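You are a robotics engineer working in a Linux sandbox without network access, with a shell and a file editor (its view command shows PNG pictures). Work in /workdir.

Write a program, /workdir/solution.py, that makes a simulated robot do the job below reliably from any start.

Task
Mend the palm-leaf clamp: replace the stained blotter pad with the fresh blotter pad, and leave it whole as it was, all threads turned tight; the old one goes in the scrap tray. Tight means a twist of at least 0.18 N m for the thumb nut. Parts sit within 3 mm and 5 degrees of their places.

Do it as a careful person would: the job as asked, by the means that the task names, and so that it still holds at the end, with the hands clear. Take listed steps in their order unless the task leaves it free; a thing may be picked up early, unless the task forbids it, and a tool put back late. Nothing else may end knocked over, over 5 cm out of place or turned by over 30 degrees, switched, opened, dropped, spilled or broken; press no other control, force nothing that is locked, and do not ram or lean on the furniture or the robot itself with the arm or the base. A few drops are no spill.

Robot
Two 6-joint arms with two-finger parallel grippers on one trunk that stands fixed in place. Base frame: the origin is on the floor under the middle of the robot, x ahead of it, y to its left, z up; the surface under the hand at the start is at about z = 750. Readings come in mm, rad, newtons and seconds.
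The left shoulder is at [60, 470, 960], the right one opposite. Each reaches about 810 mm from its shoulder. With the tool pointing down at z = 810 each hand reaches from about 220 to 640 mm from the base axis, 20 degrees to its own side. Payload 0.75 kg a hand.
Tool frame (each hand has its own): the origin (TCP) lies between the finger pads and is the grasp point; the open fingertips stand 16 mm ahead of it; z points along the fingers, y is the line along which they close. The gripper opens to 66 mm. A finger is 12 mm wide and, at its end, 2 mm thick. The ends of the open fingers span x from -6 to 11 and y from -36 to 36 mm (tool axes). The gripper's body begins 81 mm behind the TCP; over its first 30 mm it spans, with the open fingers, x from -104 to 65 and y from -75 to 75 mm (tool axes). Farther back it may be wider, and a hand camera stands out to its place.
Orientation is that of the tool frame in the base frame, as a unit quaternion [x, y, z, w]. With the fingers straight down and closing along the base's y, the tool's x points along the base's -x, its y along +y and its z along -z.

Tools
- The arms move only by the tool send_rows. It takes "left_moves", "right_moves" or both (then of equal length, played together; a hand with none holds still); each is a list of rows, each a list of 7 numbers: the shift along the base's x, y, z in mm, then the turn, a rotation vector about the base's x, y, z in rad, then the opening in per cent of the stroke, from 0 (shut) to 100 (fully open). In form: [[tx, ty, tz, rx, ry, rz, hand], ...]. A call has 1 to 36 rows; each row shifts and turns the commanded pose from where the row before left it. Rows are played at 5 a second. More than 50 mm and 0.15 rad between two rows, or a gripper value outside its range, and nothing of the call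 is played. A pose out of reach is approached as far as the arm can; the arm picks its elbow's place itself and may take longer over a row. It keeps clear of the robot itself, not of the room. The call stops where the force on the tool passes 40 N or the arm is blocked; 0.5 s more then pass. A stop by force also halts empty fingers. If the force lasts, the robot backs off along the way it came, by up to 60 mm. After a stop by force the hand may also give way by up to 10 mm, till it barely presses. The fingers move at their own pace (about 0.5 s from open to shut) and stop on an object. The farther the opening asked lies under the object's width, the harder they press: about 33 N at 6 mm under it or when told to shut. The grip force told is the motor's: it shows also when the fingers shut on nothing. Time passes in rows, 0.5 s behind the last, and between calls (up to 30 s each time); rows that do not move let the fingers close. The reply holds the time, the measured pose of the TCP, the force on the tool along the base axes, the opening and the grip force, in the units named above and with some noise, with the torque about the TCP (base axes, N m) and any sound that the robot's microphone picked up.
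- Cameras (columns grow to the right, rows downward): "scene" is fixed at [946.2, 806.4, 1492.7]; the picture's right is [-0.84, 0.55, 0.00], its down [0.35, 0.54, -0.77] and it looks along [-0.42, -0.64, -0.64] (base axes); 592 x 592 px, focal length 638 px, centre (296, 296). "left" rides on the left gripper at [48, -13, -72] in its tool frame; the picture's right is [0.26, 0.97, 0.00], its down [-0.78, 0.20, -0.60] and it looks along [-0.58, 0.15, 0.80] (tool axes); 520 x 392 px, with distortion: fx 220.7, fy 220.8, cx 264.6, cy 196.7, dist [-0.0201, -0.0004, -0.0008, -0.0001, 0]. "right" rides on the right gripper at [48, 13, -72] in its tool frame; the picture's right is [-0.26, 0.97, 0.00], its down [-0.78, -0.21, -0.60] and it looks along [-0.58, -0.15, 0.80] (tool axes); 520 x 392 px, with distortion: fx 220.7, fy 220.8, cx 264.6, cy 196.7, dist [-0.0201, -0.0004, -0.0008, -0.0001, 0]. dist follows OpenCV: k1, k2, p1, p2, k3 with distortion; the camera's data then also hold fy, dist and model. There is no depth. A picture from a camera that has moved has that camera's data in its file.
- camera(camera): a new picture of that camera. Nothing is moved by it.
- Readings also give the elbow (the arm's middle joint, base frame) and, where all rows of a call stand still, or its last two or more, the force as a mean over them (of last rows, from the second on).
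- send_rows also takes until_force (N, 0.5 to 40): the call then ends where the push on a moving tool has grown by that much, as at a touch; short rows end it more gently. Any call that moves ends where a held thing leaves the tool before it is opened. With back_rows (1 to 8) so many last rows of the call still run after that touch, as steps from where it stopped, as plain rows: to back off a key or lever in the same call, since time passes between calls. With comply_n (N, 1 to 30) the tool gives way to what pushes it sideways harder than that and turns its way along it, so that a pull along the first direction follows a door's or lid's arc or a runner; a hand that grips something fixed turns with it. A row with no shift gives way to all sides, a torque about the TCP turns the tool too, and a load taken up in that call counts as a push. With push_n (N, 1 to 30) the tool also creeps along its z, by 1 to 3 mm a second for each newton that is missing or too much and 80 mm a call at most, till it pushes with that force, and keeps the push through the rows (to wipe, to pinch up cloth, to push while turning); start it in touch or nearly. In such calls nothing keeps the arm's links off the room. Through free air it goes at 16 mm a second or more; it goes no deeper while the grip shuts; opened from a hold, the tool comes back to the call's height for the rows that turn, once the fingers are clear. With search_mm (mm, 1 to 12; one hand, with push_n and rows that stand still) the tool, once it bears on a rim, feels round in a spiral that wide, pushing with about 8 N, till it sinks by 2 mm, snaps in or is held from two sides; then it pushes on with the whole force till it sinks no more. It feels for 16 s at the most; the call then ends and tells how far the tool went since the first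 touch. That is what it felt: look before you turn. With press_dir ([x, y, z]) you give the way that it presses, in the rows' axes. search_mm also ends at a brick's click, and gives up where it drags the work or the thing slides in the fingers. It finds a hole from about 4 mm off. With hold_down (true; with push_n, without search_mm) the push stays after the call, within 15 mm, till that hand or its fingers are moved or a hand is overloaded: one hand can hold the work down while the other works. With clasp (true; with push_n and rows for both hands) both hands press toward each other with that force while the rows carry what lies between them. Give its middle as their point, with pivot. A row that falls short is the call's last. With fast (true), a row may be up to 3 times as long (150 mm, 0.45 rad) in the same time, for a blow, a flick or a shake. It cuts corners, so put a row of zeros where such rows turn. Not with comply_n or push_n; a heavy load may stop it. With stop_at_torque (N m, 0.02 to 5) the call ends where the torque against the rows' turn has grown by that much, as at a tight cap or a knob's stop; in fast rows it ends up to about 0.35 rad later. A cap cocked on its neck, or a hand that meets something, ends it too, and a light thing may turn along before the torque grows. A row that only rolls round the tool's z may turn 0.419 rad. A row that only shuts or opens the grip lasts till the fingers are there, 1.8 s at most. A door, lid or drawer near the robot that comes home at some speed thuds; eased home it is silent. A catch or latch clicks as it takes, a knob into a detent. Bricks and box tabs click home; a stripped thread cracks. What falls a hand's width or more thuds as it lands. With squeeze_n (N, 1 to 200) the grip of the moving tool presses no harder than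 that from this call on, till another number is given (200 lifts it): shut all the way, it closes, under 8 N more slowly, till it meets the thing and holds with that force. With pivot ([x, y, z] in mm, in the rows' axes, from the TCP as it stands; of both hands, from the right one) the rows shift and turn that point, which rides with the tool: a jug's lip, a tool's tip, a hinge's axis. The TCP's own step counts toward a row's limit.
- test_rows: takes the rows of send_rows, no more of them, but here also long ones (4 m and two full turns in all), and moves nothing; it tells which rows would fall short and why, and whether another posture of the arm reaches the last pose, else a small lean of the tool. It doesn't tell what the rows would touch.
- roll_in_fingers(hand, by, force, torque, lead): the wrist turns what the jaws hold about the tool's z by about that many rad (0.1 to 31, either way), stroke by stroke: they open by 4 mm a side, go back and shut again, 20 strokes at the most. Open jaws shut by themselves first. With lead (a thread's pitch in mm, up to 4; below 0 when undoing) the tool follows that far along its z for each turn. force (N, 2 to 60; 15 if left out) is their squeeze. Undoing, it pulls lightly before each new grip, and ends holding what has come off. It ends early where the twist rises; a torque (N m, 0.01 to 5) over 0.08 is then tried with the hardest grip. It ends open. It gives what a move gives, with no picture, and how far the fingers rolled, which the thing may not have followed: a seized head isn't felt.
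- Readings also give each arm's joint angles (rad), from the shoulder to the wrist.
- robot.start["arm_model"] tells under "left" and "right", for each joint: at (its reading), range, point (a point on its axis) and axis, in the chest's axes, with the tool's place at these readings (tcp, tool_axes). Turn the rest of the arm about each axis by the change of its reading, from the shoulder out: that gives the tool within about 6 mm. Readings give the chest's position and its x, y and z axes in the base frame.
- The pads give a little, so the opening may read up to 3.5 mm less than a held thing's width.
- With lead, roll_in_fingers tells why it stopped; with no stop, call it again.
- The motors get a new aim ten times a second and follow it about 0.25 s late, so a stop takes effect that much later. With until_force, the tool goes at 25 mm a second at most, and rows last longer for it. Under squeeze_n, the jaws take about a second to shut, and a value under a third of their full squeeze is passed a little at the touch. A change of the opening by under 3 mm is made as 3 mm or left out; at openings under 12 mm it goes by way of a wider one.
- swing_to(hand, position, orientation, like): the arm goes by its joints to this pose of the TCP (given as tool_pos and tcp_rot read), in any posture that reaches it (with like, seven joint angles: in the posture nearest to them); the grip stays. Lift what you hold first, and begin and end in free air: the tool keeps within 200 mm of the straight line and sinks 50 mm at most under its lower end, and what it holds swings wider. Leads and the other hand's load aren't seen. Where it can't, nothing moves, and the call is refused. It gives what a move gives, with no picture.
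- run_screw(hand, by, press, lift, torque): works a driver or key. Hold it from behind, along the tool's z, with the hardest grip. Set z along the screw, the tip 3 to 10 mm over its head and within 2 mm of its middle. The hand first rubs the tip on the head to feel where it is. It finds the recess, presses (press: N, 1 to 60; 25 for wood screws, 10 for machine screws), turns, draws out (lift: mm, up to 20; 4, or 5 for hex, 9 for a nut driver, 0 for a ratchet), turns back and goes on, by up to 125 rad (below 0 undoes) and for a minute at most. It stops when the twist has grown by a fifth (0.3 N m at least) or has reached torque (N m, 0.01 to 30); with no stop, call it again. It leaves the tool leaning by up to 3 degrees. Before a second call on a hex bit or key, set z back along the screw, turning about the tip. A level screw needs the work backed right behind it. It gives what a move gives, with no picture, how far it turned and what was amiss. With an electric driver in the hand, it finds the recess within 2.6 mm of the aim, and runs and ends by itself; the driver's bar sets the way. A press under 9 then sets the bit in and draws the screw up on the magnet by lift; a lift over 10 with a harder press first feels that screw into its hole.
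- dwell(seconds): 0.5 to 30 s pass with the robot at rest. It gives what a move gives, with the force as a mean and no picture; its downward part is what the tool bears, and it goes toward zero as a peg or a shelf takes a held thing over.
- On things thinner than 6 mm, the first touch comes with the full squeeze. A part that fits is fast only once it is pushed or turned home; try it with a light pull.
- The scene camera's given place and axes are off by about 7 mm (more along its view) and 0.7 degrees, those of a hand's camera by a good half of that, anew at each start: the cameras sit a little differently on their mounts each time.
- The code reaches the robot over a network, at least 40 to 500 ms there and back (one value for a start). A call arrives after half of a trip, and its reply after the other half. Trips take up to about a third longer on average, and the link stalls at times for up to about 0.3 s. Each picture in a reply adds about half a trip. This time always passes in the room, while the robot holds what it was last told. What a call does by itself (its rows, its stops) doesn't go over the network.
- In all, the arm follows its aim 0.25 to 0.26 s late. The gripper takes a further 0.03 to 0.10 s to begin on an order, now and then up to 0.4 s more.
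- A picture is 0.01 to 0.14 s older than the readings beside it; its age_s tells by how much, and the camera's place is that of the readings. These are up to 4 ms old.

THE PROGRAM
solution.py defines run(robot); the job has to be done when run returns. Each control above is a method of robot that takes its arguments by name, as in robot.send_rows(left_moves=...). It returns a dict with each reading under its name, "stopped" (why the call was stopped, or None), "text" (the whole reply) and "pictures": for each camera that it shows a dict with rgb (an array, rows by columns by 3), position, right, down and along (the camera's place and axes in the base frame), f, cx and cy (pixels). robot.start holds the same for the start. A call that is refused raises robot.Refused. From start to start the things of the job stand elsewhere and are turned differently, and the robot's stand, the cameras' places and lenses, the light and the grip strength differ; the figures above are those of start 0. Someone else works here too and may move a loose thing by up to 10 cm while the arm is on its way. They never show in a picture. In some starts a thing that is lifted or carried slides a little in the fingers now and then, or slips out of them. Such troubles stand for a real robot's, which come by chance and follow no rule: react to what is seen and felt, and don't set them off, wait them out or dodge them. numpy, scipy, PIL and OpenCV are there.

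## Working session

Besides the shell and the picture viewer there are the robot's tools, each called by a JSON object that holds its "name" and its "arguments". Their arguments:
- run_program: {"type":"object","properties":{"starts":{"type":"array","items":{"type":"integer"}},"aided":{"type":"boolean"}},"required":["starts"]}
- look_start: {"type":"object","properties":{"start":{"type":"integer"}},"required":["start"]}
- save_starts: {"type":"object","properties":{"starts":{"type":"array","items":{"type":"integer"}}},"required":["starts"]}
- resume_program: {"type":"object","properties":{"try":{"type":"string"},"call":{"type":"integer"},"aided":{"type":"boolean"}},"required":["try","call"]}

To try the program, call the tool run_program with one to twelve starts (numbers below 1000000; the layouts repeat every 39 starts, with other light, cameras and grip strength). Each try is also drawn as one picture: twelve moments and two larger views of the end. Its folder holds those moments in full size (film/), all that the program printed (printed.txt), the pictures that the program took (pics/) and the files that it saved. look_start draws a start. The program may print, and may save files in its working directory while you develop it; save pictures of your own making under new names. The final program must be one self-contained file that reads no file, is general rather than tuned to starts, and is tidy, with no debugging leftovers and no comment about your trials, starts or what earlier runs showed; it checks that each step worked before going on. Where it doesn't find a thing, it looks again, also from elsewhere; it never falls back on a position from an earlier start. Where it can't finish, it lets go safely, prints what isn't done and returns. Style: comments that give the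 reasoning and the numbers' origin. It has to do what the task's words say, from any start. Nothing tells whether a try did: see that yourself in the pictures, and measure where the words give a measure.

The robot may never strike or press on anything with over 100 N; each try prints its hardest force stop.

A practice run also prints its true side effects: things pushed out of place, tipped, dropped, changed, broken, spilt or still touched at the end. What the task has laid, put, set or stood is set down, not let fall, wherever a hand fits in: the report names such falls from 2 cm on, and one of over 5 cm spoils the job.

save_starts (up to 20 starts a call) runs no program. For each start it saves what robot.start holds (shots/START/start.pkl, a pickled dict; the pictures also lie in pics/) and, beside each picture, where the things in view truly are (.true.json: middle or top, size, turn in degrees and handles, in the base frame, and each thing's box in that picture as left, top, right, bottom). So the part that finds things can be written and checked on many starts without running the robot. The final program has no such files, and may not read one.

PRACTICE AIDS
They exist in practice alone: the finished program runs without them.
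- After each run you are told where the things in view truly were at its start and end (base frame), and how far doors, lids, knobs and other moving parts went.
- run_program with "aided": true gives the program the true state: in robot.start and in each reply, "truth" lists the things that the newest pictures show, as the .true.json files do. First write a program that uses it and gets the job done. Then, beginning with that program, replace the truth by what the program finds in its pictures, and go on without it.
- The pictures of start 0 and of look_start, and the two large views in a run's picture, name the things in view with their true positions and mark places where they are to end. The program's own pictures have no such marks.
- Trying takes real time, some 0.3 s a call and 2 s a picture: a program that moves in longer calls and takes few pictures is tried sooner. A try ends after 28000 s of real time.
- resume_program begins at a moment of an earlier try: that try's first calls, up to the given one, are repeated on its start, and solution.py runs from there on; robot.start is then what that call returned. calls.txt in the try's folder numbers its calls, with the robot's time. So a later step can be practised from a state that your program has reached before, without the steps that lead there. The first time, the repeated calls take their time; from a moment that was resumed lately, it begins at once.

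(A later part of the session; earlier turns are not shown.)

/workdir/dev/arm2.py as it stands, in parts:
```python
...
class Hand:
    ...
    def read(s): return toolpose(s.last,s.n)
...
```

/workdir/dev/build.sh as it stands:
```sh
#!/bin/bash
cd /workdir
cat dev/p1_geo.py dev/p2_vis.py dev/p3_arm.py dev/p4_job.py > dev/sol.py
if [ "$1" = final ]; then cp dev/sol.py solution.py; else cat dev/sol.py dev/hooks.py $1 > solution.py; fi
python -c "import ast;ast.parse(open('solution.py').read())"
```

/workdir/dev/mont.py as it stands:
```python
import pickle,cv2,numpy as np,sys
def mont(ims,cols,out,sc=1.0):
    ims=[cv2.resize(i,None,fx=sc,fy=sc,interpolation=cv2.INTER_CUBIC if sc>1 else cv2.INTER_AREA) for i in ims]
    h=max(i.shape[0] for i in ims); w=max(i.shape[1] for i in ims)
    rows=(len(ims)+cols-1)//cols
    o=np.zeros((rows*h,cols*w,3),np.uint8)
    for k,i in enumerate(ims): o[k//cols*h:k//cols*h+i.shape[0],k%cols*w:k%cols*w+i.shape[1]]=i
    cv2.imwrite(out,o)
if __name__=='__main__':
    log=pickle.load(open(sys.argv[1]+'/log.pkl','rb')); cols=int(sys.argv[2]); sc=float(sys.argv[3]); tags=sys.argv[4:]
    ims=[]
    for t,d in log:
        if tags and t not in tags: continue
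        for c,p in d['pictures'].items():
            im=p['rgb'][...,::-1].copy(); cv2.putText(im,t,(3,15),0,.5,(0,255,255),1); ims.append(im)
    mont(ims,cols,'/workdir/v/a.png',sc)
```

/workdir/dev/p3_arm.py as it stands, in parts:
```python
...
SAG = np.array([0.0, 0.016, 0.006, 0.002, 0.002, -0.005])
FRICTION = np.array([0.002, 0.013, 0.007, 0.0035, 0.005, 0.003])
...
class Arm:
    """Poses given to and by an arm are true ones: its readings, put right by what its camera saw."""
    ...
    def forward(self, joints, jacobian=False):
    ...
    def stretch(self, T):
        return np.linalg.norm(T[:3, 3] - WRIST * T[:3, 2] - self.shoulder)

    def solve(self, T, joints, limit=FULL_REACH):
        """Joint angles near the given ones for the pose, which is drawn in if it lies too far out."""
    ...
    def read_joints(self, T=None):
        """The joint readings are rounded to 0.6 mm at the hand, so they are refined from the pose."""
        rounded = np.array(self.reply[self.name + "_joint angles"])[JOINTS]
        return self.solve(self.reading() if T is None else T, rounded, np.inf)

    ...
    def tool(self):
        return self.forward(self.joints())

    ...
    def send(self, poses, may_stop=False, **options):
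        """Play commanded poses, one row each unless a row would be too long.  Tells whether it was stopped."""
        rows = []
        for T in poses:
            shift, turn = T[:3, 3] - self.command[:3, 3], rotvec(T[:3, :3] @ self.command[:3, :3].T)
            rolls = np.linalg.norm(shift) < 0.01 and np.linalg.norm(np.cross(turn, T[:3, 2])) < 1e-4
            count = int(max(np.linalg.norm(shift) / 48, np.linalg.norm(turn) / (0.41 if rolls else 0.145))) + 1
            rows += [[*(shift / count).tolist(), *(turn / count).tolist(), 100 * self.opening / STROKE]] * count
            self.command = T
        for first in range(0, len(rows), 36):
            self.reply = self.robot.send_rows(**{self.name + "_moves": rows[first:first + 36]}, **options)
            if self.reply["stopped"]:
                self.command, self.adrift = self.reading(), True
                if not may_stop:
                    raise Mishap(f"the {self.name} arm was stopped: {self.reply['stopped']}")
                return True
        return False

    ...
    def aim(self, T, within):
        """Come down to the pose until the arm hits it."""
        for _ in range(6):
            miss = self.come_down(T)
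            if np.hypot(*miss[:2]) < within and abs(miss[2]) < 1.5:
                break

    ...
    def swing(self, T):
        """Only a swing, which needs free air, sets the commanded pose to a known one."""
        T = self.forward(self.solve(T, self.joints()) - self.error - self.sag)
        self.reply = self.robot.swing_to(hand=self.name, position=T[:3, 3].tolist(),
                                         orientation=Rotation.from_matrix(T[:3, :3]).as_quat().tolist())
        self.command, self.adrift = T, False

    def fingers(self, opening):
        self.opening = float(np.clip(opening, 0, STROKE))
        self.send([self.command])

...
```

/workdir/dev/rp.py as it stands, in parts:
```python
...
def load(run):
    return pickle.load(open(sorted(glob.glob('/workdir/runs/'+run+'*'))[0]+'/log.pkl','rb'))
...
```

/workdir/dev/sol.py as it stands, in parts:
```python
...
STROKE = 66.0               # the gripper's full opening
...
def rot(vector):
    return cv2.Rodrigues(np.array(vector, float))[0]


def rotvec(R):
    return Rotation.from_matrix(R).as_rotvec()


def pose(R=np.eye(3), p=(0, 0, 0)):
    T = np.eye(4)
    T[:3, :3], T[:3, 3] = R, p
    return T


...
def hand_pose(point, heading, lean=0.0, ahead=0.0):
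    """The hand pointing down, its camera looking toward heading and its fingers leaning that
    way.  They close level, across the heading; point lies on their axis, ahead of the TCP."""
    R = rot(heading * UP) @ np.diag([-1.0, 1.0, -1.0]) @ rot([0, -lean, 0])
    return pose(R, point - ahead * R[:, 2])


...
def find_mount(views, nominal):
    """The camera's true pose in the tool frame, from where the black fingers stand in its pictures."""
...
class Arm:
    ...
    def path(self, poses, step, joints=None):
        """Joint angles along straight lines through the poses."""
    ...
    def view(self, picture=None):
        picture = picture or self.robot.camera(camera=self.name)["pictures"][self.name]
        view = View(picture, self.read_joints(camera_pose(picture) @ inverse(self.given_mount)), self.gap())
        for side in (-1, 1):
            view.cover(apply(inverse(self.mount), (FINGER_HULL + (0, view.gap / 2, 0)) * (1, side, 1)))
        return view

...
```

View /workdir/v/a.png

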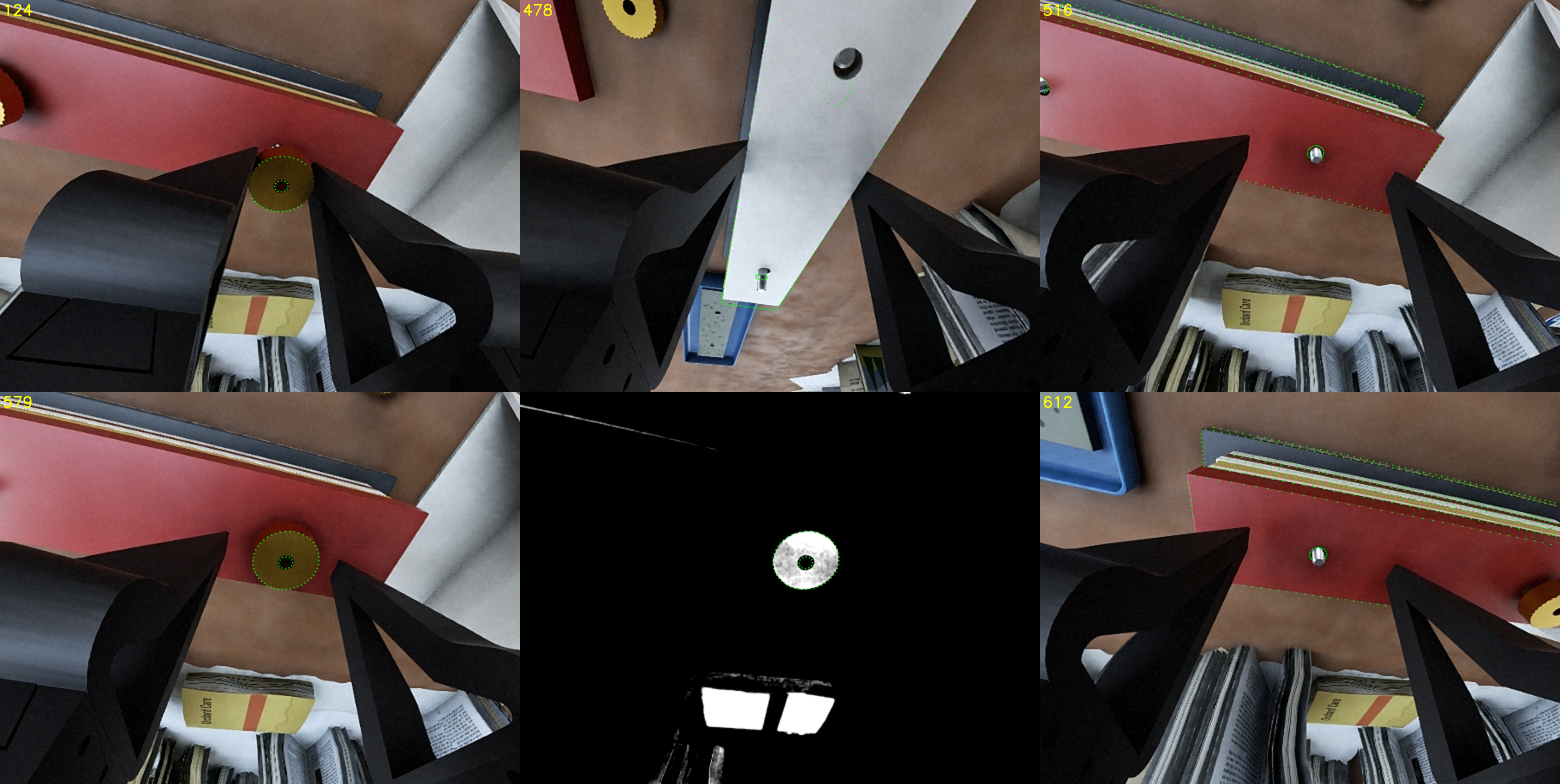

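```bash
cd /workdir
python - <<'E'
s=open('dev/p3_arm.py').read()
old=s[s.index("        rows = []\n        for T in poses:"):s.index("        for first in range(0, len(rows), 36):")]
new='''        rows = []
        for T in poses:
            shift, turn = T[:3, 3] - self.command[:3, 3], rotvec(T[:3, :3] @ self.command[:3, :3].T)
            rolls = np.abs(shift).max() < 0.05 and np.linalg.norm(np.cross(turn, T[:3, 2])) < 3e-4
            count = int(max(np.linalg.norm(shift) / 48, np.linalg.norm(turn) / (0.41 if rolls else 0.145))) + 1
            # The robot drops finer digits, so the command is tracked as it is rounded.
            shift, turn = np.round(shift / count, 1), np.round(turn / count, 4)
            rows += [[*shift.tolist(), *turn.tolist(), 100 * self.opening / STROKE]] * count
            self.command = pose(rot(count * turn) @ self.command[:3, :3], self.command[:3, 3] + count * shift)
'''
open('dev/p3_arm.py','w').write(s.replace(old,new))
E
cat > dev/x3.py <<'E'
def _run(robot):
    rng=np.random.default_rng(1)
    a=Arm(robot,'left'); out=[]
    def raw(row,n=1):
        try: a.reply=robot.send_rows(left_moves=[list(row)+[100]]*n); return 'ok'
        except robot.Refused as e: return 'REFUSED '+str(e)[:100]
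    A=hand_pose((330,130,950),-1.57)
    a.swing(A); raw([0,0,0,0,0,.01],3)
    for v,k in((4e-4,2),(1e-4,6),(4e-5,10)):
        q=a.read_joints()
        for _ in range(k): raw([0,0,0,0,0,v],36)
        print('roll',v,'expected',v*36*k*1000,(a.read_joints()-q)*1000)
    a.swing(A); z=a.command[:3,2]
    for off,sh in((1e-3,0),(5e-3,0),(2e-2,0),(0,.1),(0,.5),(0,2)):
        t=.4*z+[off,0,0]; r=raw([sh,0,0,*t]); print('off',off,sh,r)
        if r=='ok': raw([-sh,0,0,*(-t)])
    V={'old':((1.3,1.3,1.3,1,.7,.45,.2,0),0),'relax':((1.3,1.3,1.3,1,.7,.45,.2,0,0),1),'fast':((1.5,1.5,1.5,1,.5,0,0),1),'cut':((1.3,1.3,1.3,1,.65,.3,0),1)}
    for p in((420,110,900),(420,10,900),(250,230,900)):
        A=hand_pose(p,-1.57); a.swing(A); a.sag=SAG.copy(); a.aim(A,.8)
        for rep in range(8):
            for name,(shares,rel) in V.items():
                T=pose(p=rng.uniform(-3,3,3))@A
                joints=a.solve(T,a.joints()); rate=np.linalg.solve(a.forward(joints,True)[1],[0,0,-1.,0,0,0])
                way=np.where(np.abs(rate)>4e-4,np.sign(rate),1.); back=way*np.maximum(12*np.abs(rate),[.008,.014,.014,.012,.012,.012])
                P=[a.forward(joints-s*back-a.sag+FRICTION*way*(-1 if k<3 else 1)) for k,s in enumerate(shares)]
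                R=a.forward(joints-a.sag+.3*FRICTION*way)
                a.send(P+[R]*rel); m1=a.tool()[:3,3]-T[:3,3]; q1=a.joints()-joints
                if not rel: a.send([R])
                a.fingers(40 if a.opening>50 else 66); m2=a.tool()[:3,3]-T[:3,3]
                out.append((p,name,m1,m2,q1,a.joints()-joints))
        for name in V:
            m1,m2,q1,q2=(np.array([o[k] for o in out if o[0]==p and o[1]==name]) for k in(2,3,4,5))
            print(p,int(a.stretch(A)),name,'mean',m1.mean(0),'sd',m1.std(0),'after: sd',m2.std(0),'creep',(m2-m1).mean(0),np.abs(m2-m1).max(0),'q sd',q2.std(0)*1000)
        print(way,a.sag*1000)
E
dev/build.sh dev/x3.py
```

```text
(no output)
```

{"name": "run_program", "arguments": {"starts": [0,16], "aided": true}}

```text
start 0: the program ran to its end; ended at 606 s after 261 calls; force stops 0; side effects: none; picture: runs/024_start0/film.png
truly, at the start (base frame, mm): blotter pad middle [410.0, 65.0, 770.0], turned -90.0 degrees; dark leaf bundle middle [410.0, 65.0, 781.0], turned -90.0 degrees; fresh blotter pad middle [494.0, -174.0, 755.0], turned -91.0 degrees; pale leaf bundle middle [410.0, 65.0, 804.0], turned -90.0 degrees; blotter pad middle [410.0, 65.0, 816.0], turned -90.0 degrees; clamp board middle [410.0, 65.0, 829.0], turned -90.0 degrees; thumb nut middle [410.0, 130.0, 845.0], turned -90.0 degrees; thumb nut middle [410.0, 0.0, 845.0], turned -90.0 degrees; stained blotter pad middle [410.0, 65.0, 793.0], turned -90.0 degrees; scrap top [380.0, -275.0, 754.0], turned -90.0 degrees; clamp bed middle [410.0, 65.0, 797.0], turned -90.0 degrees; leaflet middle [428.0, 453.0, 883.0], turned -91.0 degrees; scrap tray middle [380.0, -275.0, 761.0], turned -90.0 degrees; fanned book middle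 [680.0, -12.0, 853.0], turned -71.0 degrees; toppled book middle [718.0, 175.0, 765.0], turned -174.0 degrees
truly, at the end (base frame, mm): blotter pad middle [410.0, 65.0, 770.0], turned -90.0 degrees; dark leaf bundle middle [410.0, 65.0, 781.0], turned -90.0 degrees; fresh blotter pad middle [494.0, -174.0, 755.0], turned -91.0 degrees; pale leaf bundle middle [410.0, 65.0, 804.0], turned -90.0 degrees; blotter pad middle [410.0, 65.0, 816.0], turned -90.0 degrees; clamp board middle [410.0, 65.0, 829.0], turned -90.0 degrees; thumb nut middle [410.0, 130.0, 845.0], turned -90.0 degrees; thumb nut middle [410.0, 0.0, 845.0], turned -90.0 degrees; stained blotter pad middle [410.0, 65.0, 793.0], turned -90.0 degrees; scrap top [380.0, -275.0, 754.0], turned -90.0 degrees; clamp bed middle [410.0, 65.0, 797.0], turned -90.0 degrees; leaflet middle [428.0, 453.0, 883.0], turned -91.0 degrees; scrap tray middle [380.0, -275.0, 761.0], turned -90.0 degrees; fanned book middle [680.0, -12.0, 853.0], turned -71.0 degrees
.14 -0.19] [0.4 0.5 0.4] q sd [1.25 1.99 2.69 1.92 1.93 2.88]
(420, 110, 900) 527 fast mean [-0.1   0.48  0.71] sd [0.42 0.81 0.4 ] after: sd [0.66 0.96 0.76] creep [-0.01 -0.05  0.09] [0.6 0.9 1.2] q sd [1.96 2.67 3.8  1.44 3.09 1.68]
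(420, 110, 900) 527 cut mean [0.5  0.15 1.38] sd [0.45 0.56 0.54] after: sd [0.52 0.77 0.69] creep [-0.05 -0.29 -0.3 ] [0.7 1.4 1.1] q sd [1.37 1.57 4.19 1.36 5.42 2.27]
[ 1.  1.  1.  1. -1.  1.] [ 1.29 18.96  9.02 -0.87 -2.56  4.81]
     down 0 [-2.8  3.9 -9.1] [0.6 0.4 0.4] F [13.2, -17.9, 0.8] r 600
     down 0 [-2.9  3.9 -4.2] [0.2 0.3 0. ] F [8.3, -11.5, -1.5] r 600
     down 0 [-2.2  4.2 -0.7] [0.  0.  0.1] F [13.2, -16.0, 0.9] r 600
     down 0 [-2.4  4.1 -1.7] [ 0.  0. -0.] F [13.9, -16.7, 0.9] r 600
     down 0 [-2.8  3.6 -1.7] [0.2 0.  0.1] F [14.5, -17.9, 0.7] r 600
     down 0 [-3.1  2.8 -0.2] [-0.   0.2  0.1] F [12.7, -13.9, 0.4] r 600
(420, 10, 900) 600 old mean [-2.67  3.01 -0.72] sd [1.12 1.23 0.73] after: sd [1.11 1.34 2.96] creep [-0.33 -0.19  0.31] [1.  1.  5.1] q sd [0.82 5.07 5.6  1.43 4.   1.95]
(420, 10, 900) 600 relax mean [-3.62  4.16 -2.  ] sd [0.8  1.34 2.99] after: sd [0.89 1.39 3.67] creep [ 0.2  -0.23  0.93] [0.9 1.2 8.1] q sd [ 0.78  3.1  11.75  0.6   7.77  1.61]
(420, 10, 900) 600 fast mean [-3.54  3.68 -2.7 ] sd [1.05 1.34 2.31] after: sd [0.87 1.39 2.51] creep [-0.09 -0.14  2.62] [0.9 0.5 5.5] q sd [ 0.52  5.54 11.99  1.28  8.16  2.17]
(420, 10, 900) 600 cut mean [-2.84  3.55 -1.71] sd [1.1  1.25 2.81] after: sd [1.18 1.45 2.51] creep [-0.05 -0.16  1.71] [0.9 1.2 7.9] q sd [0.93 3.26 9.32 1.41 7.56 2.47]
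[ 1. -1.  1.  1. -1.  1.] [-2.   34.81 -4.48  3.9   9.49  1.64]
     down 0 [ 0.6  0.4 -1.1] [ 0.1 -0.1  0.4] F [1.0, -1.8, 2.8] r 336
(250, 230, 900) 336 old mean [-0.12 -0.21  0.6 ] sd [0.47 0.28 0.44] after: sd [0.39 0.36 0.41] creep [-0.49 -0.04 -0.22] [1.2 0.4 0.5] q sd [2.24 0.94 1.56 2.28 1.32 3.5 ]
(250, 230, 900) 336 relax mean [-0.19 -0.5   0.88] sd [0.35 0.42 0.48] after: sd [0.3  0.41 0.36] creep [-0.02 -0.08 -0.1 ] [0.4 0.4 0.5] q sd [1.51 1.55 1.06 1.61 2.13 2.91]
(250, 230, 900) 336 fast mean [ 0.06 -0.42  0.96] sd [0.5  0.29 0.73] after: sd [0.57 0.33 0.68] creep [-0.01 -0.09 -0.02] [0.3 0.4 0.1] q sd [1.45 1.82 1.16 0.96 2.61 2.84]
(250, 230, 900) 336 cut mean [ 0.37 -0.7   2.08] sd [0.58 0.73 0.51] after: sd [0.5  0.54 0.44] creep [ 0.01 -0.26 -0.31] [0.6 1.  0.7] q sd [1.68 2.31 2.69 1.44 1.91 3.64]
[ 1.  1.  1.  1. -1.  1.] [-0.74 17.7   7.    0.35 -0.52  0.54]
END 605.4

start 16: the program ran to its end; ended at 533 s after 264 calls; force stops 0; side effects: none; picture: runs/024_start16/film.png
truly, at the start (base frame, mm): blotter pad middle [410.0, 15.0, 770.0], turned -90.0 degrees; dark leaf bundle middle [410.0, 15.0, 781.0], turned -90.0 degrees; fresh blotter pad middle [527.0, -382.0, 755.0], turned -93.0 degrees; pale leaf bundle middle [410.0, 15.0, 804.0], turned -90.0 degrees; blotter pad middle [410.0, 15.0, 816.0], turned -90.0 degrees; clamp board middle [410.0, 15.0, 829.0], turned -90.0 degrees; thumb nut middle [410.0, 80.0, 845.0], turned -90.0 degrees; thumb nut middle [410.0, -50.0, 845.0], turned -90.0 degrees; stained blotter pad middle [410.0, 15.0, 793.0], turned -90.0 degrees; scrap top [394.0, -337.0, 754.0], turned 89.0 degrees; clamp bed middle [410.0, 15.0, 797.0], turned -90.0 degrees; scrap tray middle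 [394.0, -337.0, 761.0], turned 89.0 degrees; fanned book middle [680.0, -62.0, 853.0], turned -71.0 degrees; leaflet middle [426.0, 403.0, 883.0], turned -94.0 degrees; toppled book middle [718.0, 125.0, 765.0], turned -174.0 degrees
truly, at the end (base frame, mm): blotter pad middle [410.0, 15.0, 770.0], turned -90.0 degrees; dark leaf bundle middle [410.0, 15.0, 781.0], turned -90.0 degrees; fresh blotter pad middle [527.0, -382.0, 755.0], turned -93.0 degrees; pale leaf bundle middle [410.0, 15.0, 804.0], turned -90.0 degrees; blotter pad middle [410.0, 15.0, 816.0], turned -90.0 degrees; clamp board middle [410.0, 15.0, 829.0], turned -90.0 degrees; thumb nut middle [410.0, 80.0, 845.0], turned -90.0 degrees; thumb nut middle [410.0, -50.0, 845.0], turned -90.0 degrees; stained blotter pad middle [410.0, 15.0, 793.0], turned -90.0 degrees; scrap top [394.0, -337.0, 754.0], turned 89.0 degrees; leaflet middle [426.0, 403.0, 883.0], turned -94.0 degrees; clamp bed middle [410.0, 15.0, 797.0], turned -90.0 degrees; scrap tray middle [394.0, -337.0, 761.0], turned 89.0 degrees; fanned book middle [680.0, -62.0, 853.0], turned -71.0 degrees
2.83]
(420, 110, 900) 527 cut mean [-0.19  0.82  1.71] sd [0.38 0.51 0.63] after: sd [0.62 0.37 0.73] creep [ 0.04 -0.09 -0.25] [0.7 0.6 1. ] q sd [1.13 1.19 2.01 1.91 3.87 0.89]
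[ 1.  1.  1.  1. -1.  1.] [ 0.9  22.52  1.32 -0.88  2.98  2.42]
     down 0 [-2.   3.7 -4.5] [ 0.2 -0.1  0.3] F [12.7, -15.5, 1.4] r 600
     down 0 [-2.7  2.8 -4.9] [ 0.3  0.2 -0. ] F [13.7, -17.5, 0.3] r 600
     down 0 [-2.9  4.9 -1.6] [-0.   0.   0.1] F [8.1, -10.2, -0.3] r 600
     down 0 [-3.5  3.7 -0.2] [0.1 0.1 0.3] F [3.4, -3.9, -1.7] r 600
     down 0 [-2.4  3.8  0.7] [ 0.2 -0.1 -0.2] F [11.6, -14.6, 1.6] r 600
     down 0 [-3.9  3.3 -5. ] [0.2 0.3 0. ] F [8.6, -10.9, -1.1] r 600
(420, 10, 900) 600 old mean [-2.14  3.24 -2.37] sd [1.15 1.64 1.17] after: sd [1.16 1.43 3.11] creep [-0.72  0.35 -0.67] [1.5 1.1 3.7] q sd [ 1.27  1.51 10.36  1.74  9.93  2.04]
(420, 10, 900) 600 relax mean [-3.35  4.35 -3.64] sd [1.2  1.16 3.43] after: sd [1.18 1.13 3.69] creep [-0.04  0.01  0.35] [0.2 0.5 1.4] q sd [ 0.86  4.67 15.63  2.16 10.89  1.56]
(420, 10, 900) 600 fast mean [-3.09  4.57 -4.5 ] sd [1.17 1.23 2.63] after: sd [1.26 1.28 2.65] creep [-0.17 -0.04  0.09] [0.8 0.5 1.2] q sd [1.18 3.39 7.13 1.79 5.82 2.1 ]
(420, 10, 900) 600 cut mean [-2.14  3.9  -3.9 ] sd [1.15 1.57 2.48] after: sd [1.18 1.54 2.49] creep [ 0.   -0.04  0.06] [0.2 0.2 0.5] q sd [ 1.82  5.65 13.22  2.37  7.85  1.79]
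[ 1. -1.  1.  1. -1.  1.] [ 1.41 28.03  0.19 -2.02  5.35  1.72]
     down 0 [ 1.3  1.  -0. ] [-0.2 -0.5  0.3] F [2.1, -1.0, 3.9] r 336
     down 0 [-0.5 -0.9 -0.2] [-0.2 -0.   0.1] F [1.2, -1.6, 4.8] r 336
     down 0 [ 0.6 -0.5  1.7] [ 0.3  0.2 -0. ] F [1.6, -0.9, 3.7] r 336
     down 0 [-0.2  0.7  0.7] [ 0.1 -0.2 -0.1] F [1.1, -0.7, 4.1] r 336
(250, 230, 900) 336 old mean [ 0.1  -0.86 -1.12] sd [0.64 0.38 0.3 ] after: sd [0.53 0.48 0.39] creep [-0.6   0.12 -0.3 ] [1.9 0.7 0.7] q sd [1.71 2.81 3.14 2.   2.74 3.16]
(250, 230, 900) 336 relax mean [-0.89 -0.44 -1.62] sd [0.37 0.5  0.53] after: sd [0.37 0.41 0.53] creep [ 0.05 -0.07 -0.01] [0.6 0.5 0.1] q sd [1.49 2.51 1.58 2.16 1.87 2.53]
(250, 230, 900) 336 fast mean [-0.56 -0.72 -1.16] sd [0.84 0.85 0.95] after: sd [0.85 0.86 0.91] creep [-0.04 -0.01 -0.04] [0.2 0.1 0.1] q sd [2.45 2.22 3.46 1.72 2.31 3.14]
(250, 230, 900) 336 cut mean [ 0.23 -0.64 -0.01] sd [0.37 0.6  0.69] after: sd [0.58 0.47 0.71] creep [-0.16 -0.01 -0.06] [0.9 0.4 0.1] q sd [1.76 1.91 2.34 2.17 2.26 3.3 ]
[ 1.  1.  1.  1. -1.  1.] [ 1.37 12.07  4.7  -5.19  3.72  2.96]
END 533.2
```

```bash
cd /workdir; head -18 runs/024_start0/printed.txt | cut -c1-220; head -20 runs/024_start16/printed.txt | cut -c1-220
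```

```text
roll 0.0004 expected 28.800000000000004 [ 2.09  5.08  3.06  0.73 -2.16 20.33]
roll 0.0001 expected 21.6 [-1.56  1.3   0.11  0.55  2.62 40.7 ]
roll 4e-05 expected 14.400000000000002 [ 0.54 -0.78  0.48 -0.    0.31  2.02]
off 0.001 0 ok
off 0.005 0 ok
off 0.02 0 ok
off 0 0.1 ok
off 0 0.5 ok
off 0 2 ok
     down 0 [-0.5  0.3 -3. ] [0.3 0.  0.4] F [-0.2, 0.7, 3.1] r 527
     down 0 [ 0.3 -0.3 -0.4] [-0.1 -0.1  0.3] F [-0.6, -0.4, 2.7] r 527
(420, 110, 900) 527 old mean [-0.03  0.55  0.18] sd [0.52 0.33 0.44] after: sd [0.71 0.49 0.61] creep [-0.1  -0.18 -0.56] [0.6 1.1 1.6] q sd [1.16 0.87 2.48 1.71 1.94 2.51]
(420, 110, 900) 527 relax mean [-0.37  0.14 -0.13] sd [0.39 0.57 0.57] after: sd [0.44 0.79 0.5 ] creep [ 0.11 -0.14 -0.19] [0.4 0.5 0.4] q sd [1.25 1.99 2.69 1.92 1.93 2.88]
(420, 110, 900) 527 fast mean [-0.1   0.48  0.71] sd [0.42 0.81 0.4 ] after: sd [0.66 0.96 0.76] creep [-0.01 -0.05  0.09] [0.6 0.9 1.2] q sd [1.96 2.67 3.8  1.44 3.09 1.68]
(420, 110, 900) 527 cut mean [0.5  0.15 1.38] sd [0.45 0.56 0.54] after: sd [0.52 0.77 0.69] creep [-0.05 -0.29 -0.3 ] [0.7 1.4 1.1] q sd [1.37 1.57 4.19 1.36 5.42 2.27]
[ 1.  1.  1.  1. -1.  1.] [ 1.29 18.96  9.02 -0.87 -2.56  4.81]
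     down 0 [-2.8  3.9 -9.1] [0.6 0.4 0.4] F [13.2, -17.9, 0.8] r 600
     down 0 [-2.9  3.9 -4.2] [0.2 0.3 0. ] F [8.3, -11.5, -1.5] r 600
roll 0.0004 expected 28.800000000000004 [ 0.31 -6.08  2.94 -0.11  1.2  25.78]
roll 0.0001 expected 21.6 [ 0.02 -8.79  3.84 -1.77 -6.82 38.71]
roll 4e-05 expected 14.400000000000002 [-0.39 -0.67  1.01 -0.33 -2.31 -0.3 ]
off 0.001 0 ok
off 0.005 0 ok
off 0.02 0 ok
off 0 0.1 ok
off 0 0.5 ok
off 0 2 ok
     down 0 [ 0.5 -0.3 -1.9] [0.2 0.  0.1] F [-0.1, 0.4, 3.0] r 527
     down 0 [ 0.3 -0.3 -0.9] [0.2 0.  0.4] F [0.2, 0.3, 3.0] r 527
(420, 110, 900) 527 old mean [-0.17  0.38 -0.12] sd [0.57 0.54 0.59] after: sd [0.82 0.64 1.09] creep [-0.3   0.15 -0.6 ] [1.1 0.8 2.4] q sd [1.49 1.22 4.37 2.18 3.87 1.93]
(420, 110, 900) 527 relax mean [-0.12  0.42 -0.25] sd [0.57 0.62 0.72] after: sd [0.6  0.68 0.91] creep [-0.14  0.12 -0.16] [0.3 0.4 1.2] q sd [1.01 2.27 3.39 1.91 3.35 1.61]
(420, 110, 900) 527 fast mean [-0.39  0.43  0.16] sd [1.06 0.61 0.37] after: sd [0.93 0.54 0.6 ] creep [ 0.09 -0.09 -0.29] [0.6 0.7 2. ] q sd [1.71 2.72 4.67 2.31 2.87 2.83]
(420, 110, 900) 527 cut mean [-0.19  0.82  1.71] sd [0.38 0.51 0.63] after: sd [0.62 0.37 0.73] creep [ 0.04 -0.09 -0.25] [0.7 0.6 1. ] q sd [1.13 1.19 2.01 1.91 3.87 0.89]
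[ 1.  1.  1.  1. -1.  1.] [ 0.9  22.52  1.32 -0.88  2.98  2.42]
     down 0 [-2.   3.7 -4.5] [ 0.2 -0.1  0.3] F [12.7, -15.5, 1.4] r 600
     down 0 [-2.7  2.8 -4.9] [ 0.3  0.2 -0. ] F [13.7, -17.5, 0.3] r 600
     down 0 [-2.9  4.9 -1.6] [-0.   0.   0.1] F [8.1, -10.2, -0.3] r 600
     down 0 [-3.5  3.7 -0.2] [0.1 0.1 0.3] F [3.4, -3.9, -1.7] r 600
```

```bash
cd /workdir
dev/build.sh; cat > /tmp/a.py <<'E'
import sys; sys.path.insert(0,'/workdir/dev')
from rp import *
class R: pass
D={'left':[],'right':[]}
for s in range(39):
    r=R(); r.start=pickle.load(open(f'/workdir/shots/{s}/start.pkl','rb'))
    for n in D:
        a=Arm(r,n); m=find_mount([a.view(r.start['pictures'][n])],a.given_mount)
        D[n].append(np.r_[m[:3,3]-a.given_mount[:3,3], m[:3,3]])
for n in D: d=np.array(D[n]); print(n,d.mean(0),d.std(0))
E
python /tmp/a.py
```

```text
left [  0.32   0.06  -0.04  48.62 -12.72 -71.64] [3.75 3.02 3.57 3.74 3.12 3.52]
right [ -0.3    0.48  -0.26  48.22  13.16 -72.57] [3.48 2.69 4.57 3.23 2.45 4.53]
```

```bash
cd /workdir; for r in 017_start0 021_start0 022_start16 022_start22; do echo $r; grep -h "see . \(left\|right\) nut\|see . clamp  " runs/$r/printed.txt | sed 's/ err .*//' | awk '{print}' | cut -c1-130 | awk 'NR%3==1' | head -9; done
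```

```text
017_start0
  #13 see l clamp  [(537, 0.92)] OK [403.   63.4 750. ] 90.7 true [410.0, 65.0, 797.0] -90.0 0
  #29 see l left nut  [(60, 1.0)] OK [406.4 125.9 837.2] -0.0 true [410.0, 130.0, 845.0] -90.0 0
  #58 see l left nut  [(60, 1.0)] OK [406.  126.3 839.4] -0.0 true [410.0, 131.0, 848.0] -113.0 0
  #94 see l left nut  [(60, 1.0)] OK [304.2 121.6 750.3] -89.7 true [310.0, 125.0, 758.0] 157.0 0
  #107 see l right nut  [(60, 1.0)] OK [402.3  -1.6 836.5] 0.0 true [410.0, 1.0, 845.0] -90.0 0
  #160 see l right nut  [(60, 1.0)] OK [402.1  -1.4 838.8] 0.0 true [410.0, 1.0, 848.0] -77.0 0
  #212 see l right nut  [(60, 1.0)] OK [402.   -1.3 840.1] -0.0 true [410.0, 2.0, 850.0] -75.0 0
  #245 see l clamp  [(102, 1.0)] OK [402.5  62.2 750. ] 90.2 true [410.0, 66.0, 797.0] -90.0 0
  #284 see l clamp  [(167, 0.81)] OK [400.5  65.2 750. ] 90.1 true [410.0, 66.0, 797.0] -90.0 0
021_start0
  #463 see l clamp  [(315, 0.77)] OK [401.4  62.2 750. ] 90.9 true [410.0, 66.0, 797.0] -90.0 0
  #470 see l left nut  [(60, 1.0)] OK [303.  125.5 751.1] -89.3 true [311.0, 127.0, 758.0] 157.0 0
  #516 see l left nut  [(52, 0.87)] OK [400.4 127.8 839.7] -0.0 true [409.0, 131.0, 847.0] -112.0 0
  #581 see l clamp  [(353, 0.84)] OK [396.8  62.9 750. ] 91.0 true [409.0, 67.0, 797.0] -90.0 0
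  #590 see l right nut  [(60, 1.0)] OK [307.5  79.6 751.1] -80.8 true [316.0, 82.0, 758.0] -158.0 0
  #671 see l right nut  [(60, 1.0)] OK [399.4  -0.9 840. ] -0.0 true [409.0, 2.0, 847.0] -76.0 0
022_start16
  #6 see l clamp  [(525, 0.95)] OK [411.4  18.4 750. ] 90.0 true [410.0, 15.0, 797.0] -90.0 0
  #38 see l left nut  [(60, 1.0)] OK [416.2  77.3 837.5] -0.0 true [410.0, 80.0, 845.0] -90.0 0
  #79 see l left nut  [(57, 0.95)] OK [415.8  77.7 841.4] -0.0 true [410.0, 81.0, 849.0] 64.0 0
  #112 see r right nut  [(55, 0.92)] OK [413.2 -53.  837. ] -0.0 true [410.0, -49.0, 845.0] -90.0 0
  #153 see r right nut  [(56, 0.93)] OK [413.3 -53.6 841.6] -0.0 true [410.0, -50.0, 849.0] 97.0 0
  #183 see l clamp  [(128, 0.9)] OK [414.4  13.  750. ] 89.9 true [410.0, 15.0, 797.0] -90.0 0
022_start22
  #6 see l clamp  [(622, 0.91)] OK [422. -16. 750.] 91.3 true [410.0, -35.0, 797.0] -90.0 0
  #33 see l left nut  [(60, 1.0)] OK [407.   -3.4 833.6] 0.0 true [410.0, 30.0, 845.0] -90.0 0
  #54 see l left nut  [(60, 1.0)] OK [403.9  -0.1 833.4] 0.0 true [408.0, 30.0, 846.0] 75.0 0
  #103 see l left nut  [(60, 1.0)] OK [302.8 205.8 753.1] -89.4 true [273.0, 249.0, 758.0] 165.0 0
  #123 see r right nut  [(58, 0.97)] OK [ 404.8 -100.1  838.8] -0.0 true [409.0, -100.0, 846.0] 109.0 0
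  #165 see r right nut  [(58, 0.97)] OK [ 404.8 -100.7  842.4] -0.0 true [408.0, -100.0, 850.0] -70.0 0
```

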